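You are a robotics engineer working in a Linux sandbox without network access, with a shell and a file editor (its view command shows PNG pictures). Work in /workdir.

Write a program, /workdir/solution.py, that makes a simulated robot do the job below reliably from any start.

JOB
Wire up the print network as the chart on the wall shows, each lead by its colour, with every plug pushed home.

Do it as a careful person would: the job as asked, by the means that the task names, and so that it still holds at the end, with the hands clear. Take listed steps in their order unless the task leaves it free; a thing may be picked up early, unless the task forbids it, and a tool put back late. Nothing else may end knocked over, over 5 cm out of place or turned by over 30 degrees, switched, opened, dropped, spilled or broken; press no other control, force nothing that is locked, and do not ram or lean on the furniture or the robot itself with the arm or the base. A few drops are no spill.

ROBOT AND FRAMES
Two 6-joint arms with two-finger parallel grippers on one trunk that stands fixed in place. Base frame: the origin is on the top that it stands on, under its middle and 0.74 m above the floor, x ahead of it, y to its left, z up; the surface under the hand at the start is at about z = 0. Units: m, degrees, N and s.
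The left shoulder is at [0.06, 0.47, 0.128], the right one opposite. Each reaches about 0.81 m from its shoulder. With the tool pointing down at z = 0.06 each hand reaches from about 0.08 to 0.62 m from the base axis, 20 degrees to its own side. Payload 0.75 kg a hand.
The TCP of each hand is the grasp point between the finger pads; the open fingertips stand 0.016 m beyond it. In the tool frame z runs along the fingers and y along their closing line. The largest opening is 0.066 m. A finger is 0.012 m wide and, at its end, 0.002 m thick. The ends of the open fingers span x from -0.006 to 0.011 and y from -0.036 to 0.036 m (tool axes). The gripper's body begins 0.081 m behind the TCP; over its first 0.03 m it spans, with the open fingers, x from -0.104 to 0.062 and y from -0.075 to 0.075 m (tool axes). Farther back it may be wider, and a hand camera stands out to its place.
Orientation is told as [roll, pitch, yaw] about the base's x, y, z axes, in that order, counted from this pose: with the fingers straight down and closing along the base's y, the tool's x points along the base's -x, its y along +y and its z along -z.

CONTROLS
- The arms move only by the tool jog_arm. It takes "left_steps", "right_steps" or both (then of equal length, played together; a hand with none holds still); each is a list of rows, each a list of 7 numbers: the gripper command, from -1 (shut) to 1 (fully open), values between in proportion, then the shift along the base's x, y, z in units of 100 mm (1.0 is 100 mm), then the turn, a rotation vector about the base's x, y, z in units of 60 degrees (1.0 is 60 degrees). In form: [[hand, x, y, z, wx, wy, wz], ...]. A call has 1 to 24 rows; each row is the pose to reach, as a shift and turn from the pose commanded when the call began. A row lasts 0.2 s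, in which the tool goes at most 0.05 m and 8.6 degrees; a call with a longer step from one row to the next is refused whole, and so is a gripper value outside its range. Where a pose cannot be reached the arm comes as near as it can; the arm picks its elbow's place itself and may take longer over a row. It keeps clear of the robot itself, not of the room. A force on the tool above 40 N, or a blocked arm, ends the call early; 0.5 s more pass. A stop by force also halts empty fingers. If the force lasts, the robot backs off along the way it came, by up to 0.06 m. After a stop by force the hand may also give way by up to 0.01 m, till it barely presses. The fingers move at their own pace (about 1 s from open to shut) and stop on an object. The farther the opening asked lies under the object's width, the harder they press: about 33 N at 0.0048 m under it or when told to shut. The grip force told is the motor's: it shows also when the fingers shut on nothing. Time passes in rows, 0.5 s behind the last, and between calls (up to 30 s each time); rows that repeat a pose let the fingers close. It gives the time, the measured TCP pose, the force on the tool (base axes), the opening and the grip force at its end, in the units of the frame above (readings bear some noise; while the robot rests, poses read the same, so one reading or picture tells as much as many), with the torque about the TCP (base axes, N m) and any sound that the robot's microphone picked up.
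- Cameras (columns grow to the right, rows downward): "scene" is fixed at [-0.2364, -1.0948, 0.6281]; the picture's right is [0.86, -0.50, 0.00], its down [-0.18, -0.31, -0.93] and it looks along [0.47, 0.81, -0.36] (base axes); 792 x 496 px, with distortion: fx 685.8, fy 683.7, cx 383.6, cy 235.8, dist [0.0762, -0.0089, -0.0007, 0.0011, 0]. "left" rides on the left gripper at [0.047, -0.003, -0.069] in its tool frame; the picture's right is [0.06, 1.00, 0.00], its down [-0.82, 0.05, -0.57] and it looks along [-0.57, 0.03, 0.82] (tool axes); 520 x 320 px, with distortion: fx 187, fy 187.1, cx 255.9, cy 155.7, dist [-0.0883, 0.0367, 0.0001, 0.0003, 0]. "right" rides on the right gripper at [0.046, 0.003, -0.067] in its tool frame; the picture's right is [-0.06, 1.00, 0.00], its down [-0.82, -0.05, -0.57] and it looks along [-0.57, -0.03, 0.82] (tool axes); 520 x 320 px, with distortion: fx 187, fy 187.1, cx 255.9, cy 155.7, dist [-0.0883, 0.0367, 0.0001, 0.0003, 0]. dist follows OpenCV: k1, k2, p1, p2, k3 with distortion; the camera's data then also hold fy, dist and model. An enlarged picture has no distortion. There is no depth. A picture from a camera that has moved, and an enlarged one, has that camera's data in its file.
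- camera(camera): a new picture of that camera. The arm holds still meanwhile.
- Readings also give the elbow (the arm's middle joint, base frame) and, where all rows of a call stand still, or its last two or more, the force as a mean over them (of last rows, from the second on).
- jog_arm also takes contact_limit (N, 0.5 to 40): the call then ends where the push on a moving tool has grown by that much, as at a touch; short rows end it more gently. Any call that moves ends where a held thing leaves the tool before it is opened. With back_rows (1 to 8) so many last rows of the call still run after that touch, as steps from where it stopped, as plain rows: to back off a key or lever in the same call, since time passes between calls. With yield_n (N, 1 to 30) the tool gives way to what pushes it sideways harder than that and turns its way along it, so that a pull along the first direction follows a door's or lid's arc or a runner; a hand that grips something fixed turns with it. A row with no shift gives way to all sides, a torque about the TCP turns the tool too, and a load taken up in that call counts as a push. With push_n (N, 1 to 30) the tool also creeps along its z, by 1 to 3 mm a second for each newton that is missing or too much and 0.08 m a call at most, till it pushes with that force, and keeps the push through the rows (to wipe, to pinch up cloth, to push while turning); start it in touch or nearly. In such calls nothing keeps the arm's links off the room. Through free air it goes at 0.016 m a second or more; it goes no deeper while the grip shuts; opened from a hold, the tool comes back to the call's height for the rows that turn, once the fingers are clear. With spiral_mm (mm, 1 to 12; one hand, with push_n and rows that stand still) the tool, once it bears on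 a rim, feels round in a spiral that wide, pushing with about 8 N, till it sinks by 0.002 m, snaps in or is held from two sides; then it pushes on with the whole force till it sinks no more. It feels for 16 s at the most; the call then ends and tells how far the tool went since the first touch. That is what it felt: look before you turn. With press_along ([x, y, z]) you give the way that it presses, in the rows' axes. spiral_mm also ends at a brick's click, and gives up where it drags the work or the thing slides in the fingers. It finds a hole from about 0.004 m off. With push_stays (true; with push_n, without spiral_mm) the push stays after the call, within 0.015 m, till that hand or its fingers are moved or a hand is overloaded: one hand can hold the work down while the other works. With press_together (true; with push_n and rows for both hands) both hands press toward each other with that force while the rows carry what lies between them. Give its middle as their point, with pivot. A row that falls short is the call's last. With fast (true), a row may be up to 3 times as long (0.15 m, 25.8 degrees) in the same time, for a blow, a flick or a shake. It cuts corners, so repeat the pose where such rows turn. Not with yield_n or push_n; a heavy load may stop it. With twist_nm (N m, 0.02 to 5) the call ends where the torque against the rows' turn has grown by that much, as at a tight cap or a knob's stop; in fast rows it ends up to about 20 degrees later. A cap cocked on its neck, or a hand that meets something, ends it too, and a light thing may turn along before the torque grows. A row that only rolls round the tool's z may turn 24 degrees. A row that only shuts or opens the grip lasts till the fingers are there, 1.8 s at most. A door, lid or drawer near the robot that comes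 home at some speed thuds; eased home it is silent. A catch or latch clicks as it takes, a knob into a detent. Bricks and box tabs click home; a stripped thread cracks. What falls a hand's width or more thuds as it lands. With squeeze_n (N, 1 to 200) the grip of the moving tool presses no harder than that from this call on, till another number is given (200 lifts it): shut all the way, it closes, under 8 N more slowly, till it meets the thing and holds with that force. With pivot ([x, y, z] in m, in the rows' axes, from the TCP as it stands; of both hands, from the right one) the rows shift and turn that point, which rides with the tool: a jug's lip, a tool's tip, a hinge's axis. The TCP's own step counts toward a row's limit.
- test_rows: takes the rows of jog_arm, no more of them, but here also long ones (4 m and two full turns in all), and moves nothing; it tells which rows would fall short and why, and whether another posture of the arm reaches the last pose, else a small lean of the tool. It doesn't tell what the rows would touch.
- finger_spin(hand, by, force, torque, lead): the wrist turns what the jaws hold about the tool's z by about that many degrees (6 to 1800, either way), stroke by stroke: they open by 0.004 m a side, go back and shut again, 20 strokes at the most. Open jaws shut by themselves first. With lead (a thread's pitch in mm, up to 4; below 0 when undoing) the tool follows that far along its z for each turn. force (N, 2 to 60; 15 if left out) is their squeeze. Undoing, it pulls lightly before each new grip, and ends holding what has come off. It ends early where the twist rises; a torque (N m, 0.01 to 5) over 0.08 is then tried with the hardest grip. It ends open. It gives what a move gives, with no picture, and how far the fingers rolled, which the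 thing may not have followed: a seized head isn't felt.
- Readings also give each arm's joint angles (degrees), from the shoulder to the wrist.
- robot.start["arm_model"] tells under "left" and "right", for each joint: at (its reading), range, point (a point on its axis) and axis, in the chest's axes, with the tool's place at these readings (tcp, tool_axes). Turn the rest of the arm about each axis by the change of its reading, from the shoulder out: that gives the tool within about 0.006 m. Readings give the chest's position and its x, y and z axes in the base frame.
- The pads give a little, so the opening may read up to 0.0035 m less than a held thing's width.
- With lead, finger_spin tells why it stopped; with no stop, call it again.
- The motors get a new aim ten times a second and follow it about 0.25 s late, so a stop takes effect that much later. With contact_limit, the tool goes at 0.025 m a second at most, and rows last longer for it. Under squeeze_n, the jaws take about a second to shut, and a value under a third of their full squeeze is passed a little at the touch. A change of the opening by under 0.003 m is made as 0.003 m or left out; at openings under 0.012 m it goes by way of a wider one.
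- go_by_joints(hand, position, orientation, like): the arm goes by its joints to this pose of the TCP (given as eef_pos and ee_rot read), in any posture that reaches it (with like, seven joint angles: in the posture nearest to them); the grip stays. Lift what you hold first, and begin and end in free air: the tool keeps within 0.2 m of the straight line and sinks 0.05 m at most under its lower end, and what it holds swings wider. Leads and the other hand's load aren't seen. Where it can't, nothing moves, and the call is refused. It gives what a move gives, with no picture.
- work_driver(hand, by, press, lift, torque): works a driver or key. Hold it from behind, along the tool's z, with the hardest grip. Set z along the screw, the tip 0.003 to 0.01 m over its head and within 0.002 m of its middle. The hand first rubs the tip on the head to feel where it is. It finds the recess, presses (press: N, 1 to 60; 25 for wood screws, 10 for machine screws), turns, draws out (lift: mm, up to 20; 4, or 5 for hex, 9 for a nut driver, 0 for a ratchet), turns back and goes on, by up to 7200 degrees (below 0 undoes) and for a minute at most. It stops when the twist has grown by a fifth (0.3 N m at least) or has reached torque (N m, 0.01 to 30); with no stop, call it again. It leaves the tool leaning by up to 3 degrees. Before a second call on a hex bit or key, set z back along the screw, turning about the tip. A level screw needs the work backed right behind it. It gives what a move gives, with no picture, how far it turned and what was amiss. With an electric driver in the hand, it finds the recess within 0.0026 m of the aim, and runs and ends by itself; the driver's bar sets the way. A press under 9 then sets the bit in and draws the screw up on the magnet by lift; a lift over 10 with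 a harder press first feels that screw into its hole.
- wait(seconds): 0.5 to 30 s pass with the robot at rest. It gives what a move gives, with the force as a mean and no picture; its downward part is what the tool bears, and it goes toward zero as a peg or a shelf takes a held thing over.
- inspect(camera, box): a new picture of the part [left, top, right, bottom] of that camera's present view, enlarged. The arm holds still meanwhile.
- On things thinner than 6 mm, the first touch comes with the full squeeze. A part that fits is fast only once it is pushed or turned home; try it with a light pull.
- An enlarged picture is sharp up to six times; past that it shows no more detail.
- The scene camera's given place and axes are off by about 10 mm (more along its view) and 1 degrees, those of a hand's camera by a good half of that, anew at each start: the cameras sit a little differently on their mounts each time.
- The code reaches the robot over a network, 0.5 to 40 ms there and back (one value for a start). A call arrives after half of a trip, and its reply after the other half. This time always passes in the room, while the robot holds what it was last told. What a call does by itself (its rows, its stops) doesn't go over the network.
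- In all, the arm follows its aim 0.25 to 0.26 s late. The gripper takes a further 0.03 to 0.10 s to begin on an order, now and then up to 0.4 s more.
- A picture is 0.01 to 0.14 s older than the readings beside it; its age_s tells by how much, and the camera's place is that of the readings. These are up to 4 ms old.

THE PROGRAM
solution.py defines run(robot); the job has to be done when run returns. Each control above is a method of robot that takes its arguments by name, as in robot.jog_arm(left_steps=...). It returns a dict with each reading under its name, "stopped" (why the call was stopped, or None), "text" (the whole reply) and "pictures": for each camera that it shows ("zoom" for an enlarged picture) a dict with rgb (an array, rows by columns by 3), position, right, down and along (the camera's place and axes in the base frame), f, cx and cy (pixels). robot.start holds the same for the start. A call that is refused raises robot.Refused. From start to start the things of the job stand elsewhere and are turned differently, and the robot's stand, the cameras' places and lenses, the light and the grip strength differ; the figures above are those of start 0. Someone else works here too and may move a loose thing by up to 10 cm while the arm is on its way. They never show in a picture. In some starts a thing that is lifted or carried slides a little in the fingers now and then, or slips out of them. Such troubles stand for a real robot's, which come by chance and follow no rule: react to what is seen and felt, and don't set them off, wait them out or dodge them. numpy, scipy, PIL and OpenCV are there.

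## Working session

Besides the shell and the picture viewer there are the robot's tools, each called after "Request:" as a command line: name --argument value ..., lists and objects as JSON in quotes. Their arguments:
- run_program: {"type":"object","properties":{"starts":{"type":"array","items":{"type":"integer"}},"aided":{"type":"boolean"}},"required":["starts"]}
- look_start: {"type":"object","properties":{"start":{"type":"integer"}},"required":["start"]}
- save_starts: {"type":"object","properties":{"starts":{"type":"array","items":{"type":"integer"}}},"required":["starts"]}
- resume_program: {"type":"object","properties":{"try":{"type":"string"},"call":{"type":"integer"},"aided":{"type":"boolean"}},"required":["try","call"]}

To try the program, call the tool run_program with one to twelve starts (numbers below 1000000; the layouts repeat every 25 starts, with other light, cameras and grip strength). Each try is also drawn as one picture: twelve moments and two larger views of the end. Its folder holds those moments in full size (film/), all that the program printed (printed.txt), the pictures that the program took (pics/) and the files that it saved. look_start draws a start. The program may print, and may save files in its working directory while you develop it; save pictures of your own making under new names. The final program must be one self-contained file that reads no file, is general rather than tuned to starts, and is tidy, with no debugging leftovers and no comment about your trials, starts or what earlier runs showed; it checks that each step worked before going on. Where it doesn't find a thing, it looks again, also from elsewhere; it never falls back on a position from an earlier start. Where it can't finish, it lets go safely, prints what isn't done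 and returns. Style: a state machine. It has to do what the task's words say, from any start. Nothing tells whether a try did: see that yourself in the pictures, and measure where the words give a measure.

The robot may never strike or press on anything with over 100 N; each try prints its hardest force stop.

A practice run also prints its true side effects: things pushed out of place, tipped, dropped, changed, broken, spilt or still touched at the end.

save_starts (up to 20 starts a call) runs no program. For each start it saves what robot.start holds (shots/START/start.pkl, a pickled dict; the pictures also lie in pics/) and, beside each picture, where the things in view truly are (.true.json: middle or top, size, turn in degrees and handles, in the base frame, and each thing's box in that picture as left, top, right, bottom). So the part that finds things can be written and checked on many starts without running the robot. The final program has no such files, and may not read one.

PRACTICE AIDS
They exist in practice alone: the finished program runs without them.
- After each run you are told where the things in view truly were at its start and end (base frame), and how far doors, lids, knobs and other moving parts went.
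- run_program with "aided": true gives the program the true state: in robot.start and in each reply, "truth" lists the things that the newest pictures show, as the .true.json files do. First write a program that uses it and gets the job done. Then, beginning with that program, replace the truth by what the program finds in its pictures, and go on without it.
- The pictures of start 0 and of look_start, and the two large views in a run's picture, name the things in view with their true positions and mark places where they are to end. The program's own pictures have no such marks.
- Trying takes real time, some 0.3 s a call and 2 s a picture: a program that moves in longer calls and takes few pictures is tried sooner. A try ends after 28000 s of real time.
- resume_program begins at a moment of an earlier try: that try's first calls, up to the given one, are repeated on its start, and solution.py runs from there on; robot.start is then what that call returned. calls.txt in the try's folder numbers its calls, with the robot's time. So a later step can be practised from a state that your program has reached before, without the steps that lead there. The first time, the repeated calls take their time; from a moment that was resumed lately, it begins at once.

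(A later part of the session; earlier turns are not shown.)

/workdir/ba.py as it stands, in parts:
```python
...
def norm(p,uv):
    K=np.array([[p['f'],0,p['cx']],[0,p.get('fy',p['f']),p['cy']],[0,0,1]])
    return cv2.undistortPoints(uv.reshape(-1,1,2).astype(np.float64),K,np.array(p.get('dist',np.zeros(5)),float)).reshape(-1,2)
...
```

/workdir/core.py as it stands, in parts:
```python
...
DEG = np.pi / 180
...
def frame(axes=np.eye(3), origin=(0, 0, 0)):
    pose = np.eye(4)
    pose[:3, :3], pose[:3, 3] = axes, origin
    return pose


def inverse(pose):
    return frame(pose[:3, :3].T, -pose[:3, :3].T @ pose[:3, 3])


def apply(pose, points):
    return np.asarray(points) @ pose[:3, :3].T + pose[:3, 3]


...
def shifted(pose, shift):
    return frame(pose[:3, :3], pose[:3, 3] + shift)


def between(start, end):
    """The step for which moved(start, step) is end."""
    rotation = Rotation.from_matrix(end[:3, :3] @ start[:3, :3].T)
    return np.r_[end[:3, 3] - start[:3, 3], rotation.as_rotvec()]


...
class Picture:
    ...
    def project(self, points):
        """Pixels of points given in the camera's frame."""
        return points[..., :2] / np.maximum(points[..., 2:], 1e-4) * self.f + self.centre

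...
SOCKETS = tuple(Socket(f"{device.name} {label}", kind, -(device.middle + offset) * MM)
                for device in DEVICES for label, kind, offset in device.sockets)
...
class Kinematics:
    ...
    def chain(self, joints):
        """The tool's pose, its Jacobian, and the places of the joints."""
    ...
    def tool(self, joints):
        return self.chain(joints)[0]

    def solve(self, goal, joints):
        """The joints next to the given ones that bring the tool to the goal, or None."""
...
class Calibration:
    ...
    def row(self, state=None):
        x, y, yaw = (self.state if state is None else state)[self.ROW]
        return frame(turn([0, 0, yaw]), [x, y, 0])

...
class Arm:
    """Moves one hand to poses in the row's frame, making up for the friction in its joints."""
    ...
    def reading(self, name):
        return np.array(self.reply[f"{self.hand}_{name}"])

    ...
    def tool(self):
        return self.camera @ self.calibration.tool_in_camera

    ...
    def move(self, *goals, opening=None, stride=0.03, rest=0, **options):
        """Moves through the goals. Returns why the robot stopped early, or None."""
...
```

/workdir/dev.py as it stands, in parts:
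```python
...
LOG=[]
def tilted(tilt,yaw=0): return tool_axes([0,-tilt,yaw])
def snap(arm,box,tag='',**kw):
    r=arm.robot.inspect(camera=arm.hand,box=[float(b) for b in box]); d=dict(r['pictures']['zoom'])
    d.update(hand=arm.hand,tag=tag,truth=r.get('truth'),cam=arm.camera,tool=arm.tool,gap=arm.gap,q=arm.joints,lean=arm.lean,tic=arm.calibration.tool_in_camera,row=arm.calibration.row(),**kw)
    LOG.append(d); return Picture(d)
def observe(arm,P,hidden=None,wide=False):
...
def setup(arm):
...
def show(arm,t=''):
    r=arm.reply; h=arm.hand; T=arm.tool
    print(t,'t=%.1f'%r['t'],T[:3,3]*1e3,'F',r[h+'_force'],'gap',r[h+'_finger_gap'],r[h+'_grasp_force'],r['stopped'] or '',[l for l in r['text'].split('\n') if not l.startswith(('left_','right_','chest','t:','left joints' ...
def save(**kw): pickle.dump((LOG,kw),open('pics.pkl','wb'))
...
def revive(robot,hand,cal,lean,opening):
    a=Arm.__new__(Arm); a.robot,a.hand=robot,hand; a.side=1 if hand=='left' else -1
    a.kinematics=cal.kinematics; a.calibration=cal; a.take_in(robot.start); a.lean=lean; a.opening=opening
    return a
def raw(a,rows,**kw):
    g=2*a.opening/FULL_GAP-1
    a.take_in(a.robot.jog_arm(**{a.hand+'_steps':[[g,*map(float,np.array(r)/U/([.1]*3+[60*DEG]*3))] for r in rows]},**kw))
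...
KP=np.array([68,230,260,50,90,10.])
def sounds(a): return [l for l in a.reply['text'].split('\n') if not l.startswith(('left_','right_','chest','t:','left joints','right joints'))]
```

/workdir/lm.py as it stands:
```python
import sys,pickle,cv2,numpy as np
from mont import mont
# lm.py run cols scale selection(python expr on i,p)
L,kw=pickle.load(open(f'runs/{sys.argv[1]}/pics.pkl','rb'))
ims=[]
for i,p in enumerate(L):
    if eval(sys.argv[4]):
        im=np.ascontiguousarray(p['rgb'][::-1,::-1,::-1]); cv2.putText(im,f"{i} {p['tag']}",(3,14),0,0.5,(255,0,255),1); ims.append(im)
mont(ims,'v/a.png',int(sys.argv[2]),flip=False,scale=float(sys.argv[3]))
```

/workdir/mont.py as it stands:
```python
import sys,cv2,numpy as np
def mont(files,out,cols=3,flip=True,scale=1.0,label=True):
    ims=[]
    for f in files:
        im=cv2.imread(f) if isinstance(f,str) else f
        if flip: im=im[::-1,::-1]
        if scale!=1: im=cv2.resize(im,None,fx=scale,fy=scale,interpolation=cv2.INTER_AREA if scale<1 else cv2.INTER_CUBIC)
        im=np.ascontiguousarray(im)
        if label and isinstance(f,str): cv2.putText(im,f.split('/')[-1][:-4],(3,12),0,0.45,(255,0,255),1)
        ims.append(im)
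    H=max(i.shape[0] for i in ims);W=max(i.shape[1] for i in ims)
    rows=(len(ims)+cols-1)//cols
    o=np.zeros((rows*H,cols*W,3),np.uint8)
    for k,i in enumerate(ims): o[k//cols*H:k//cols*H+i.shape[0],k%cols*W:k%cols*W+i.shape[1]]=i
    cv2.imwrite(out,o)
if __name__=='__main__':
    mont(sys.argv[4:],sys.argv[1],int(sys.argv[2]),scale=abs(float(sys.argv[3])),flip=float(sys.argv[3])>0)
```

View /workdir/v/a.png

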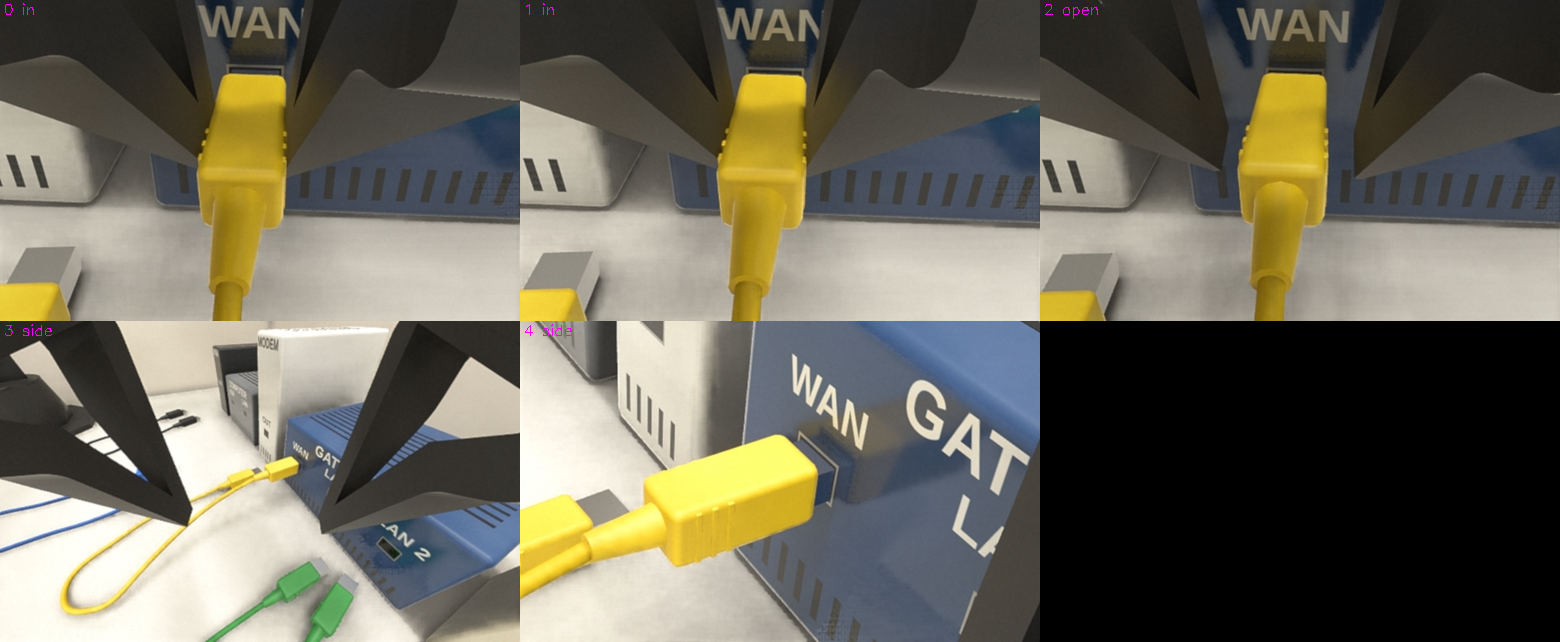

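```bash
cd /workdir && cat > solution.py <<'E'
import sys; sys.path.insert(0,'/workdir')
from dev import *
def run(robot):
    _,kw=pickle.load(open('/workdir/runs/008_start0/pics.pkl','rb'))
    a=revive(robot,'left',kw['L'],kw['lean'],0); K=a.kinematics
    hold=frame(tilted(30),[-0.005,0,0.011])
    S=SOCKETS[4].pose; G=shifted(S@hold,[-0.030-0.003,0,0])
    a.move(G,stride=0.005)
    raw(a,[[0]*6]*3,push_n=12,spiral_mm=4,press_along=[1,0,0]); show(a); observe(a,snap(a,[150,50,370,185],'in'))
    C=[a.read_pose]; q0=a.joints; D=[]
    def to(G,t,hold=8):
        d=between(C[0],G)*U; raw(a,[d*k/3 for k in [1,2,3]+[3]*hold]); C[0]=G
        w=np.r_[a.reading('force'),a.reading('torque')]
        print(t,(K.solve(G,a.joints)-a.joints)/DEG,w,a.tool[:3,3]*1e3,sounds(a))
        if a.reply['stopped']: C[0]=a.read_pose
    for f in (10,20,25,25,28,28,31,31,33,33,15,0):
        J=K.chain(a.joints)[1]
        to(K.tool(a.joints+J.T@[f,-0.42*f,0,0,0,0]/KP),f)
        snap(a,[150,50,370,185],'in'); t=[t for t in LOG[-1]['truth'] if 'yellow network plug' in t['name'] and t['centre'][2]>0.03]; print('    ',t[0]['centre'],t[0]['yaw'],t[0]['tilt'])
    a.lean*=0
    a.move(opening=0.028); show(a);observe(a,snap(a,[150,50,370,185],'open'))
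    a.move(shifted(a.tool,[-0.04,0,0.05])); a.move(frame(tilted(10,60),[-0.085,-0.02,0.10]),opening=0.066,rest=1); show(a)
    P=snap(a,[0,0,520,320],'side'); c=P.project(apply(inverse(a.camera),S[:3,3]+[-0.01,0,0])); c=(c-P.centre)*187/P.f+[255.9,155.7]
    snap(a,[c[0]-52,c[1]-32,c[0]+52,c[1]+32],'side')
    save()
E
```

```text
(no output)
```

Request:
resume_program --try "008_start0" --call 29 --aided true

```text
start 0: the program ran to its end; ended at 72 s after 33 calls; force stops 2, the hardest at 46 N; side effects: none; picture: runs/017_start0/film.png
truly, at the start (base frame, m): black usb lead middle [0.216, 0.343, 0.003]; black usb plug middle [0.313, 0.411, 0.006], turned -69.0 degrees; black usb plug middle [0.333, 0.36, 0.006], turned -69.0 degrees; blue network lead middle [0.147, 0.187, 0.003]; blue network plug middle [0.263, 0.214, 0.007], turned -90.0 degrees; blue network plug middle [0.263, 0.16, 0.007], turned -90.0 degrees; yellow network lead middle [0.258, 0.095, 0.003]; yellow network plug middle [0.367, 0.146, 0.007], turned -78.0 degrees; yellow network plug middle [0.378, 0.093, 0.007], turned -78.0 degrees; green network lead middle [0.255, -0.026, 0.004]; green network plug middle [0.363, 0.011, 0.007], turned -87.0 degrees; green network plug middle [0.374, -0.015, 0.007], turned -72.0 degrees; grey usb lead middle [0.262, -0.089, 0.003]; grey usb plug middle [0.379, -0.101, 0.006], turned -106.0 degrees; grey usb plug middle [0.362, -0.152, 0.006], turned -109.0 degrees; red power lead middle [0.203, -0.208, 0.003]
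truly, at the end (base frame, m): black usb lead middle [0.216, 0.343, 0.003]; blue network lead middle [0.147, 0.187, 0.003]; yellow network lead middle [0.273, 0.101, 0.013]; yellow network plug middle [0.368, 0.147, 0.007], turned -86.0 degrees; yellow network plug middle [0.401, 0.1, 0.045], turned -89.0 degrees; green network lead middle [0.255, -0.026, 0.004]; green network plug middle [0.363, 0.011, 0.007], turned -87.0 degrees; green network plug middle [0.374, -0.015, 0.007], turned -72.0 degrees; grey usb lead middle [0.262, -0.089, 0.003]; grey usb plug middle [0.379, -0.101, 0.006], turned -106.0 degrees; grey usb plug middle [0.362, -0.152, 0.006], turned -109.0 degrees; red power lead middle [0.203, -0.208, 0.003]; red power plug middle [0.321, -0.213, 0.007], turned -105.0 degrees; red power plug middle [0.307, -0.265, 0.007], turned -105.0 degrees; orange power lead middle [0.276, -0.301, 0.003]; orange power plug middle [0.389, -0.344, 0.007], turned -129.0 degrees
5    0.01   0.26   0.16] [-26.19  53.7   54.71] []
     [0.396, 0.101, 0.044] -90.0 93
20 [-3.83 -0.32 -1.27 -2.54 -1.41 -0.34] [-21.7   10.7   -0.2    0.37   0.44   0.43] [-25.48  53.6   54.81] []
     [0.396, 0.101, 0.044] -90.0 93
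25 [-4.45 -0.54 -1.45 -2.41 -1.25 -0.55] [-24.6    9.6   -2.     0.16   0.6    0.26] [-20.04  53.73  55.59] ['heard: snap']
     [0.402, 0.101, 0.045] -89.0 92
25 [-4.86 -0.44 -1.55 -3.07 -1.87 -0.74] [-31.1   14.8    4.2    0.37   0.52   0.42] [-19.93  53.23  55.48] []
     [0.402, 0.1, 0.045] -89.0 92
28 [-5.52 -0.42 -1.85 -3.27 -2.13 -0.86] [-32.4   13.6    5.     0.32   0.76   0.46] [-20.23  52.94  55.58] []
     [0.402, 0.1, 0.045] -89.0 92
28 [-5.46 -0.44 -1.8  -3.43 -2.13 -0.5 ] [-35.4   16.9    6.2    0.19   0.78   0.36] [-20.22  52.85  55.57] []
     [0.402, 0.1, 0.045] -88.0 92
31 [-6.06 -0.47 -2.02 -3.67 -2.32 -0.63] [-37.3   15.5    4.6    0.38   0.84   0.46] [-20.12  52.76  55.66] []
     [0.402, 0.1, 0.045] -88.0 92
31 [-6.03 -0.5  -1.95 -3.92 -2.46  0.28] [-1.1   0.6   0.6  -0.16 -0.12 -0.15] [-20.32  52.97  55.46] ['stops so far: 1, the hardest at 44 N', 'stopped in row 3 (left hand): the force on the tool passed its limit at 44 N (the readings are from after the stop); the commanded pose is now the measured one']
     [0.401, 0.1, 0.045] -88.0 92
33 [-6.43 -0.52 -2.11 -4.08 -2.49 -0.5 ] [-1.4   0.3   0.4  -0.16 -0.18 -0.21] [-20.32  52.87  55.46] ['stops so far: 2, the hardest at 46 N', 'stopped in row 10 (left hand): the force on the tool passed its limit at 46 N (the readings are from after the stop); the commanded pose is now the measured one']
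     [0.401, 0.1, 0.045] -88.0 91
33 [-6.43 -0.46 -2.19 -3.96 -2.34 -0.77] [-33.5   11.7    3.4    0.38   0.83   0.46] [-20.21  52.68  55.65] ['stops so far: 2, the hardest at 46 N']
     [0.402, 0.1, 0.045] -88.0 92
15 [-2.99 -0.18 -1.21 -1.43 -0.89 -0.24] [-16.2    3.2    2.9    0.47   0.23   0.14] [-20.29  52.81  55.34] ['stops so far: 2, the hardest at 46 N']
     [0.401, 0.1, 0.045] -88.0 92
0 [-0.06 -0.02 -0.02  0.19 -0.07 -0.2 ] [-1.4  -0.1   1.8   0.06  0.19  0.1 ] [-20.39  52.92  55.24] ['stops so far: 2, the hardest at 46 N']
     [0.401, 0.1, 0.045] -88.0 92
 t=67.8 [-20.    52.4   55.71] F [1.0, -0.1, 1.1] gap 0.0278 0.0  ['stops so far: 2, the hardest at 46 N']
  obs l 509 [0.29 0.19 0.05 0.   0.09 0.07] chi 2.0 sd [0.35 0.27 0.33 0.1  0.15 0.11]
 t=72.3 [-83.78 -20.36  97.94] F [-7.0, 12.8, -2.3] gap 0.0659 0.1  ['stops so far: 2, the hardest at 46 N']
```

```bash
cd /workdir && cat runs/017_start0/printed.txt | cut -c1-250; python3 lm.py 017_start0 3 1 'i in (0,4,8,10,13,15)'
```

```text
 t=35.6 [-26.14  54.13  54.67] F [0.7, 0.1, 0.4] gap 0.0138 33.1 stopped in row 3 (left hand): it sank and bears again, or is held from two sides; the commanded pose is now the measured one ['the left tool went since the first touch: [0.0063, 0.001, 
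  obs l 515 [-0.05 -0.17 -0.05 -0.08  0.01 -0.  ] chi 0.3 sd [0.45 0.49 0.44 0.16 0.18 0.16]
10 [-1.99 -0.16 -0.64 -1.18 -0.77 -0.47] [-11.8    5.    -0.5    0.01   0.26   0.16] [-26.19  53.7   54.71] []
     [0.396, 0.101, 0.044] -90.0 93
20 [-3.83 -0.32 -1.27 -2.54 -1.41 -0.34] [-21.7   10.7   -0.2    0.37   0.44   0.43] [-25.48  53.6   54.81] []
     [0.396, 0.101, 0.044] -90.0 93
25 [-4.45 -0.54 -1.45 -2.41 -1.25 -0.55] [-24.6    9.6   -2.     0.16   0.6    0.26] [-20.04  53.73  55.59] ['heard: snap']
     [0.402, 0.101, 0.045] -89.0 92
25 [-4.86 -0.44 -1.55 -3.07 -1.87 -0.74] [-31.1   14.8    4.2    0.37   0.52   0.42] [-19.93  53.23  55.48] []
     [0.402, 0.1, 0.045] -89.0 92
28 [-5.52 -0.42 -1.85 -3.27 -2.13 -0.86] [-32.4   13.6    5.     0.32   0.76   0.46] [-20.23  52.94  55.58] []
     [0.402, 0.1, 0.045] -89.0 92
28 [-5.46 -0.44 -1.8  -3.43 -2.13 -0.5 ] [-35.4   16.9    6.2    0.19   0.78   0.36] [-20.22  52.85  55.57] []
     [0.402, 0.1, 0.045] -88.0 92
31 [-6.06 -0.47 -2.02 -3.67 -2.32 -0.63] [-37.3   15.5    4.6    0.38   0.84   0.46] [-20.12  52.76  55.66] []
     [0.402, 0.1, 0.045] -88.0 92
31 [-6.03 -0.5  -1.95 -3.92 -2.46  0.28] [-1.1   0.6   0.6  -0.16 -0.12 -0.15] [-20.32  52.97  55.46] ['stops so far: 1, the hardest at 44 N', 'stopped in row 3 (left hand): the force on the tool passed its limit at 44 N (the readings are from after 
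     [0.401, 0.1, 0.045] -88.0 92
33 [-6.43 -0.52 -2.11 -4.08 -2.49 -0.5 ] [-1.4   0.3   0.4  -0.16 -0.18 -0.21] [-20.32  52.87  55.46] ['stops so far: 2, the hardest at 46 N', 'stopped in row 10 (left hand): the force on the tool passed its limit at 46 N (the readings are from after
     [0.401, 0.1, 0.045] -88.0 91
33 [-6.43 -0.46 -2.19 -3.96 -2.34 -0.77] [-33.5   11.7    3.4    0.38   0.83   0.46] [-20.21  52.68  55.65] ['stops so far: 2, the hardest at 46 N']
     [0.402, 0.1, 0.045] -88.0 92
15 [-2.99 -0.18 -1.21 -1.43 -0.89 -0.24] [-16.2    3.2    2.9    0.47   0.23   0.14] [-20.29  52.81  55.34] ['stops so far: 2, the hardest at 46 N']
     [0.401, 0.1, 0.045] -88.0 92
0 [-0.06 -0.02 -0.02  0.19 -0.07 -0.2 ] [-1.4  -0.1   1.8   0.06  0.19  0.1 ] [-20.39  52.92  55.24] ['stops so far: 2, the hardest at 46 N']
     [0.401, 0.1, 0.045] -88.0 92
 t=67.8 [-20.    52.4   55.71] F [1.0, -0.1, 1.1] gap 0.0278 0.0  ['stops so far: 2, the hardest at 46 N']
  obs l 509 [0.29 0.19 0.05 0.   0.09 0.07] chi 2.0 sd [0.35 0.27 0.33 0.1  0.15 0.11]
 t=72.3 [-83.78 -20.36  97.94] F [-7.0, 12.8, -2.3] gap 0.0659 0.1  ['stops so far: 2, the hardest at 46 N']
```

View /workdir/v/a.png

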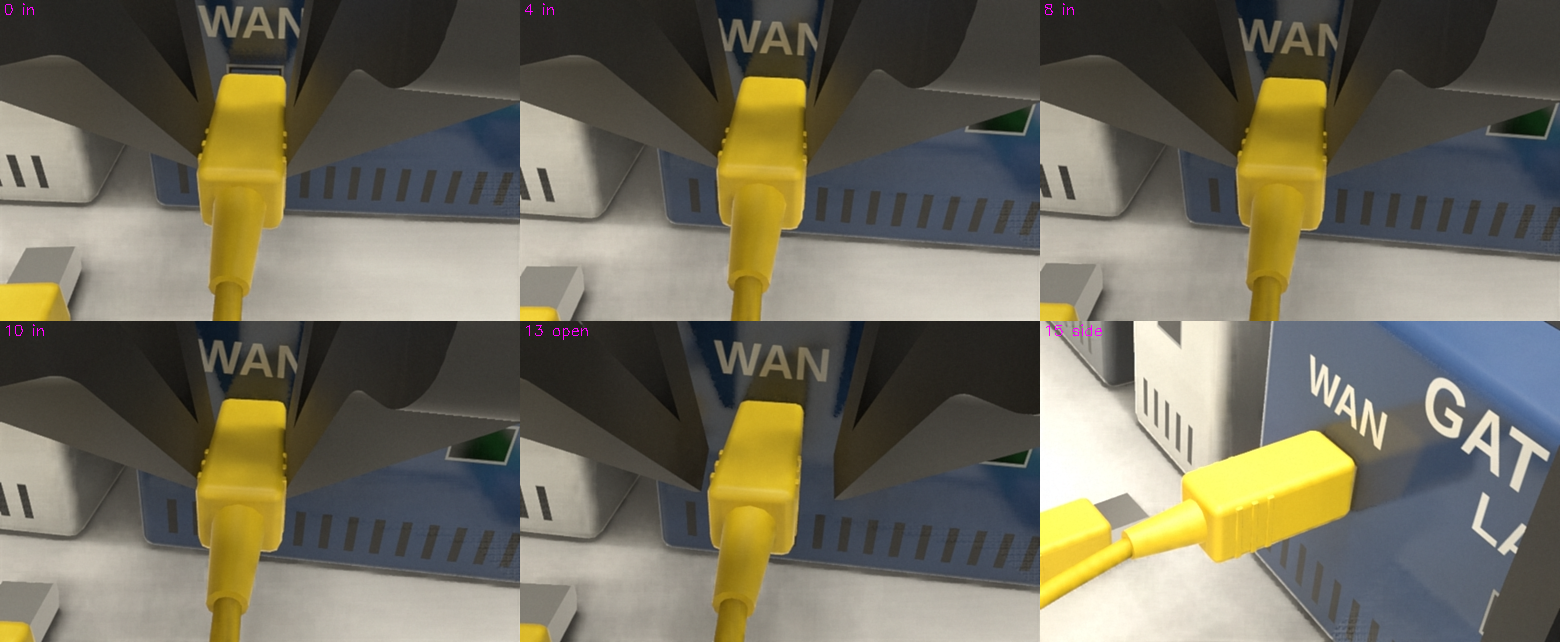

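```bash
cd /workdir && cat > solution.py <<'E'
import sys; sys.path.insert(0,'/workdir')
from dev import *
def run(robot):
    _,kw=pickle.load(open('/workdir/runs/008_start0/pics.pkl','rb'))
    a=revive(robot,'left',kw['L'],kw['lean'],0); K=a.kinematics
    hold=frame(tilted(30),[-0.005,0,0.011])
    S=SOCKETS[4].pose; G=shifted(S@hold,[-0.030-0.003,0,0])
    a.move(G,stride=0.005)
    raw(a,[[0]*6]*3,push_n=12,spiral_mm=4,press_along=[1,0,0])
    C=[a.read_pose]
    def to(F,t,n=3,hold=0,**kw):
        q0=K.solve(C[0],a.joints); q1=a.joints+K.chain(a.joints)[1].T@np.r_[F,0,0,0]/KP
        raw(a,[between(C[0],K.tool(q0+(q1-q0)*k/n))*U for k in list(range(1,n+1))+[n]*hold],**kw); C[0]=K.tool(q1)
        print(t,F,'t',a.reply['t'],((q1-a.joints)/DEG).round(1),'%.0f'%(1e3*np.linalg.norm(C[0][:3,3]-a.read_pose[:3,3])),a.reading('force'),a.tool[:3,3]*1e3,(a.reply['stopped'] or '')[:52],[s for s in sounds(a) if 'heard' in s])
        if a.reply['stopped']: C[0]=a.read_pose
        return a.reply['stopped']
    for f in (18,22,24,26,28,30,32):
        if to([f,0,0],'nohold',n=3 if f==18 else 1): break
    to([0,0,0],'rel',n=4)
    for f in (18,20,21,22,23,24,26):
        if to([f,0,0],'hold',n=3 if f==18 else 1,hold=8): break
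    to([0,0,0],'rel',n=4)
    to([30,0,0],'ramp',n=3); to([0,0,0],'rel',n=4)
    to([30,0,0],'slow ramp',n=12); to([0,0,0],'rel',n=4)
    to([30,0,0],'yield',n=4,hold=5,yield_n=30); to([0,0,0],'rel',n=4)
E
```

```text
(no output)
```

Request:
resume_program --try "008_start0" --call 29

```text
start 0: the program ran to its end; ended at 67 s after 20 calls; force stops 0; side effects: net yellow lead b is still touched; picture: runs/018_start0/film.png
truly, at the start (base frame, m): black usb lead middle [0.216, 0.343, 0.003]; black usb plug middle [0.313, 0.411, 0.006], turned -69.0 degrees; black usb plug middle [0.333, 0.36, 0.006], turned -69.0 degrees; blue network lead middle [0.147, 0.187, 0.003]; blue network plug middle [0.263, 0.214, 0.007], turned -90.0 degrees; blue network plug middle [0.263, 0.16, 0.007], turned -90.0 degrees; yellow network lead middle [0.258, 0.095, 0.003]; yellow network plug middle [0.367, 0.146, 0.007], turned -78.0 degrees; yellow network plug middle [0.378, 0.093, 0.007], turned -78.0 degrees; green network lead middle [0.255, -0.026, 0.004]; green network plug middle [0.363, 0.011, 0.007], turned -87.0 degrees; green network plug middle [0.374, -0.015, 0.007], turned -72.0 degrees; grey usb lead middle [0.262, -0.089, 0.003]; grey usb plug middle [0.379, -0.101, 0.006], turned -106.0 degrees; grey usb plug middle [0.362, -0.152, 0.006], turned -109.0 degrees; red power lead middle [0.203, -0.208, 0.003]
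truly, at the end (base frame, m): black usb lead middle [0.216, 0.343, 0.003]; blue network lead middle [0.147, 0.187, 0.003]; yellow network lead middle [0.273, 0.102, 0.015]; yellow network plug middle [0.368, 0.147, 0.007], turned -86.0 degrees; yellow network plug middle [0.401, 0.101, 0.047], turned -90.0 degrees; green network lead middle [0.255, -0.026, 0.004]; green network plug middle [0.363, 0.011, 0.007], turned -87.0 degrees; green network plug middle [0.374, -0.015, 0.007], turned -72.0 degrees; grey usb lead middle [0.262, -0.089, 0.003]; grey usb plug middle [0.379, -0.101, 0.006], turned -106.0 degrees; grey usb plug middle [0.362, -0.152, 0.006], turned -109.0 degrees; red power lead middle [0.203, -0.208, 0.003]; red power plug middle [0.321, -0.213, 0.007], turned -105.0 degrees; red power plug middle [0.307, -0.265, 0.007], turned -105.0 degrees; orange power lead middle [0.276, -0.301, 0.003]; orange power plug middle [0.389, -0.344, 0.007], turned -129.0 degrees
nohold [18, 0, 0] t 38.6 [-5.6 -0.1 -0.8 -2.5 -0.2 -0.1] 54 [-12.9  -6.4  -2.7] [-24.17  54.24  57.7 ]  []
nohold [22, 0, 0] t 39.3 [-6.6 -0.3 -0.9 -2.8 -0.1  0.4] 64 [-22.    1.9  -5.7] [-20.84  54.96  57.39]  ['heard: snap']
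nohold [24, 0, 0] t 40.0 [-7.5 -0.2 -0.9 -3.6 -0.7 -0.2] 73 [-25.1  -0.1  -1.8] [-20.74  54.86  57.4 ]  []
nohold [26, 0, 0] t 40.7 [-8.1 -0.3 -1.  -3.8 -0.8 -0.1] 79 [-0.4  1.9 -0.2] [-20.64  54.76  57.1 ] stopped in row 1 (left hand): the arm was blocked; t []
rel [0, 0, 0] t 42.0 [0. 0. 0. 0. 0. 0.] 0 [ 1.3 -0.3 -1.8] [-20.64  54.76  57.1 ]  []
hold [18, 0, 0] t 44.8 [-5.6 -0.2 -0.7 -2.7 -0.5 -0.4] 55 [-21.7   1.9   2.4] [-20.64  54.56  57.2 ]  []
hold [20, 0, 0] t 47.1 [-6.3 -0.2 -0.8 -2.8 -0.6 -0.2] 61 [-24.5   5.8  -0.9] [-20.64  54.56  57.29]  []
hold [21, 0, 0] t 49.5 [-6.5 -0.2 -0.8 -3.1 -0.6  0. ] 64 [-24.3   1.3  -0.5] [-20.54  54.56  57.29]  []
hold [22, 0, 0] t 51.8 [-6.9 -0.2 -0.8 -3.2 -0.7  0.1] 67 [-25.9   3.5  -1.7] [-20.54  54.56  57.29]  []
hold [23, 0, 0] t 54.1 [-7.2 -0.2 -0.9 -3.4 -0.6 -0.1] 70 [-25.4  -1.3   0.8] [-20.54  54.46  57.19]  []
hold [24, 0, 0] t 55.3 [-7.5 -0.3 -0.9 -3.5 -0.8 -0. ] 73 [ 0.   0.8 -0.4] [-20.54  54.46  56.99] stopped in row 4 (left hand): the arm was blocked; t []
rel [0, 0, 0] t 56.6 [0. 0. 0. 0. 0. 0.] 0 [ 0.5 -0.3 -1.4] [-20.54  54.46  56.99]  []
ramp [30, 0, 0] t 58.1 [-9.4 -0.3 -1.2 -4.4 -0.8 -0.1] 92 [-0.6  0.5 -1.9] [-20.54  54.46  56.99] stopped in row 3 (left hand): the arm was blocked; t []
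rel [0, 0, 0] t 59.5 [-0.  -0.   0.   0.  -0.1 -0.1] 0 [ 0.3 -0.7 -2. ] [-20.64  54.46  56.99]  []
slow ramp [30, 0, 0] t 62.3 [-9.3 -0.3 -1.2 -4.4 -0.8  0.1] 92 [-1.   0.5 -1.1] [-20.54  54.46  56.99] stopped in row 12 (left hand): the arm was blocked;  []
rel [0, 0, 0] t 63.7 [0. 0. 0. 0. 0. 0.] 0 [ 0.8  0.2 -0.8] [-20.54  54.46  56.99]  []
yield [30, 0, 0] t 65.3 [-9.4 -0.3 -1.1 -4.4 -1.  -0.1] 92 [ 0.   0.3 -1.1] [-20.54  54.46  56.99] stopped in row 6 (left hand): the arm was blocked; t []
rel [0, 0, 0] t 66.6 [-0.  -0.   0.   0.  -0.1 -0.1] 0 [ 1.1 -0.1 -1.6] [-20.54  54.46  56.99]  []
```

```bash
cd /workdir && cat runs/018_start0/printed.txt | cut -c1-250 | head -8
```

```text
nohold [18, 0, 0] t 38.6 [-5.6 -0.1 -0.8 -2.5 -0.2 -0.1] 54 [-12.9  -6.4  -2.7] [-24.17  54.24  57.7 ]  []
nohold [22, 0, 0] t 39.3 [-6.6 -0.3 -0.9 -2.8 -0.1  0.4] 64 [-22.    1.9  -5.7] [-20.84  54.96  57.39]  ['heard: snap']
nohold [24, 0, 0] t 40.0 [-7.5 -0.2 -0.9 -3.6 -0.7 -0.2] 73 [-25.1  -0.1  -1.8] [-20.74  54.86  57.4 ]  []
nohold [26, 0, 0] t 40.7 [-8.1 -0.3 -1.  -3.8 -0.8 -0.1] 79 [-0.4  1.9 -0.2] [-20.64  54.76  57.1 ] stopped in row 1 (left hand): the arm was blocked; t []
rel [0, 0, 0] t 42.0 [0. 0. 0. 0. 0. 0.] 0 [ 1.3 -0.3 -1.8] [-20.64  54.76  57.1 ]  []
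hold [18, 0, 0] t 44.8 [-5.6 -0.2 -0.7 -2.7 -0.5 -0.4] 55 [-21.7   1.9   2.4] [-20.64  54.56  57.2 ]  []
hold [20, 0, 0] t 47.1 [-6.3 -0.2 -0.8 -2.8 -0.6 -0.2] 61 [-24.5   5.8  -0.9] [-20.64  54.56  57.29]  []
hold [21, 0, 0] t 49.5 [-6.5 -0.2 -0.8 -3.1 -0.6  0. ] 64 [-24.3   1.3  -0.5] [-20.54  54.56  57.29]  []
```

```bash
cd /workdir && cat > solution.py <<'E'
import sys; sys.path.insert(0,'/workdir')
from dev import *
import dev,builtins
def run(robot):
    f=open('log.txt','w'); dev.print=lambda *a: builtins.print(*a,file=f)
    L,R=Arm(robot,'left'),Arm(robot,'right')
    R.move(inverse(R.calibration.row())@frame(tilted(0),[0.33,-0.35,0.20]))
    for a in (L,R):
        setup(a); s=a.side
        for y in (0.0,0.17,0.30):
            a.move(frame(tilted(0),[-0.11,y*s-(0.05 if s<0 else 0)-(0.05 if s<0 and y>0.2 else 0),0.18]),rest=1)
            observe(a,snap(a,[0,0,520,320],'wide')); snap(a,[100,0,420,197],'survey')
        if s>0:
            a.move(frame(tilted(0,35),[-0.11,0.28,0.18]),rest=1); snap(a,[0,0,520,320],'wall')
        a.move(frame(tilted(0),[-0.11,0.33 if s>0 else -0.42,0.16]))
    save()
E
```

```text
(no output)
```

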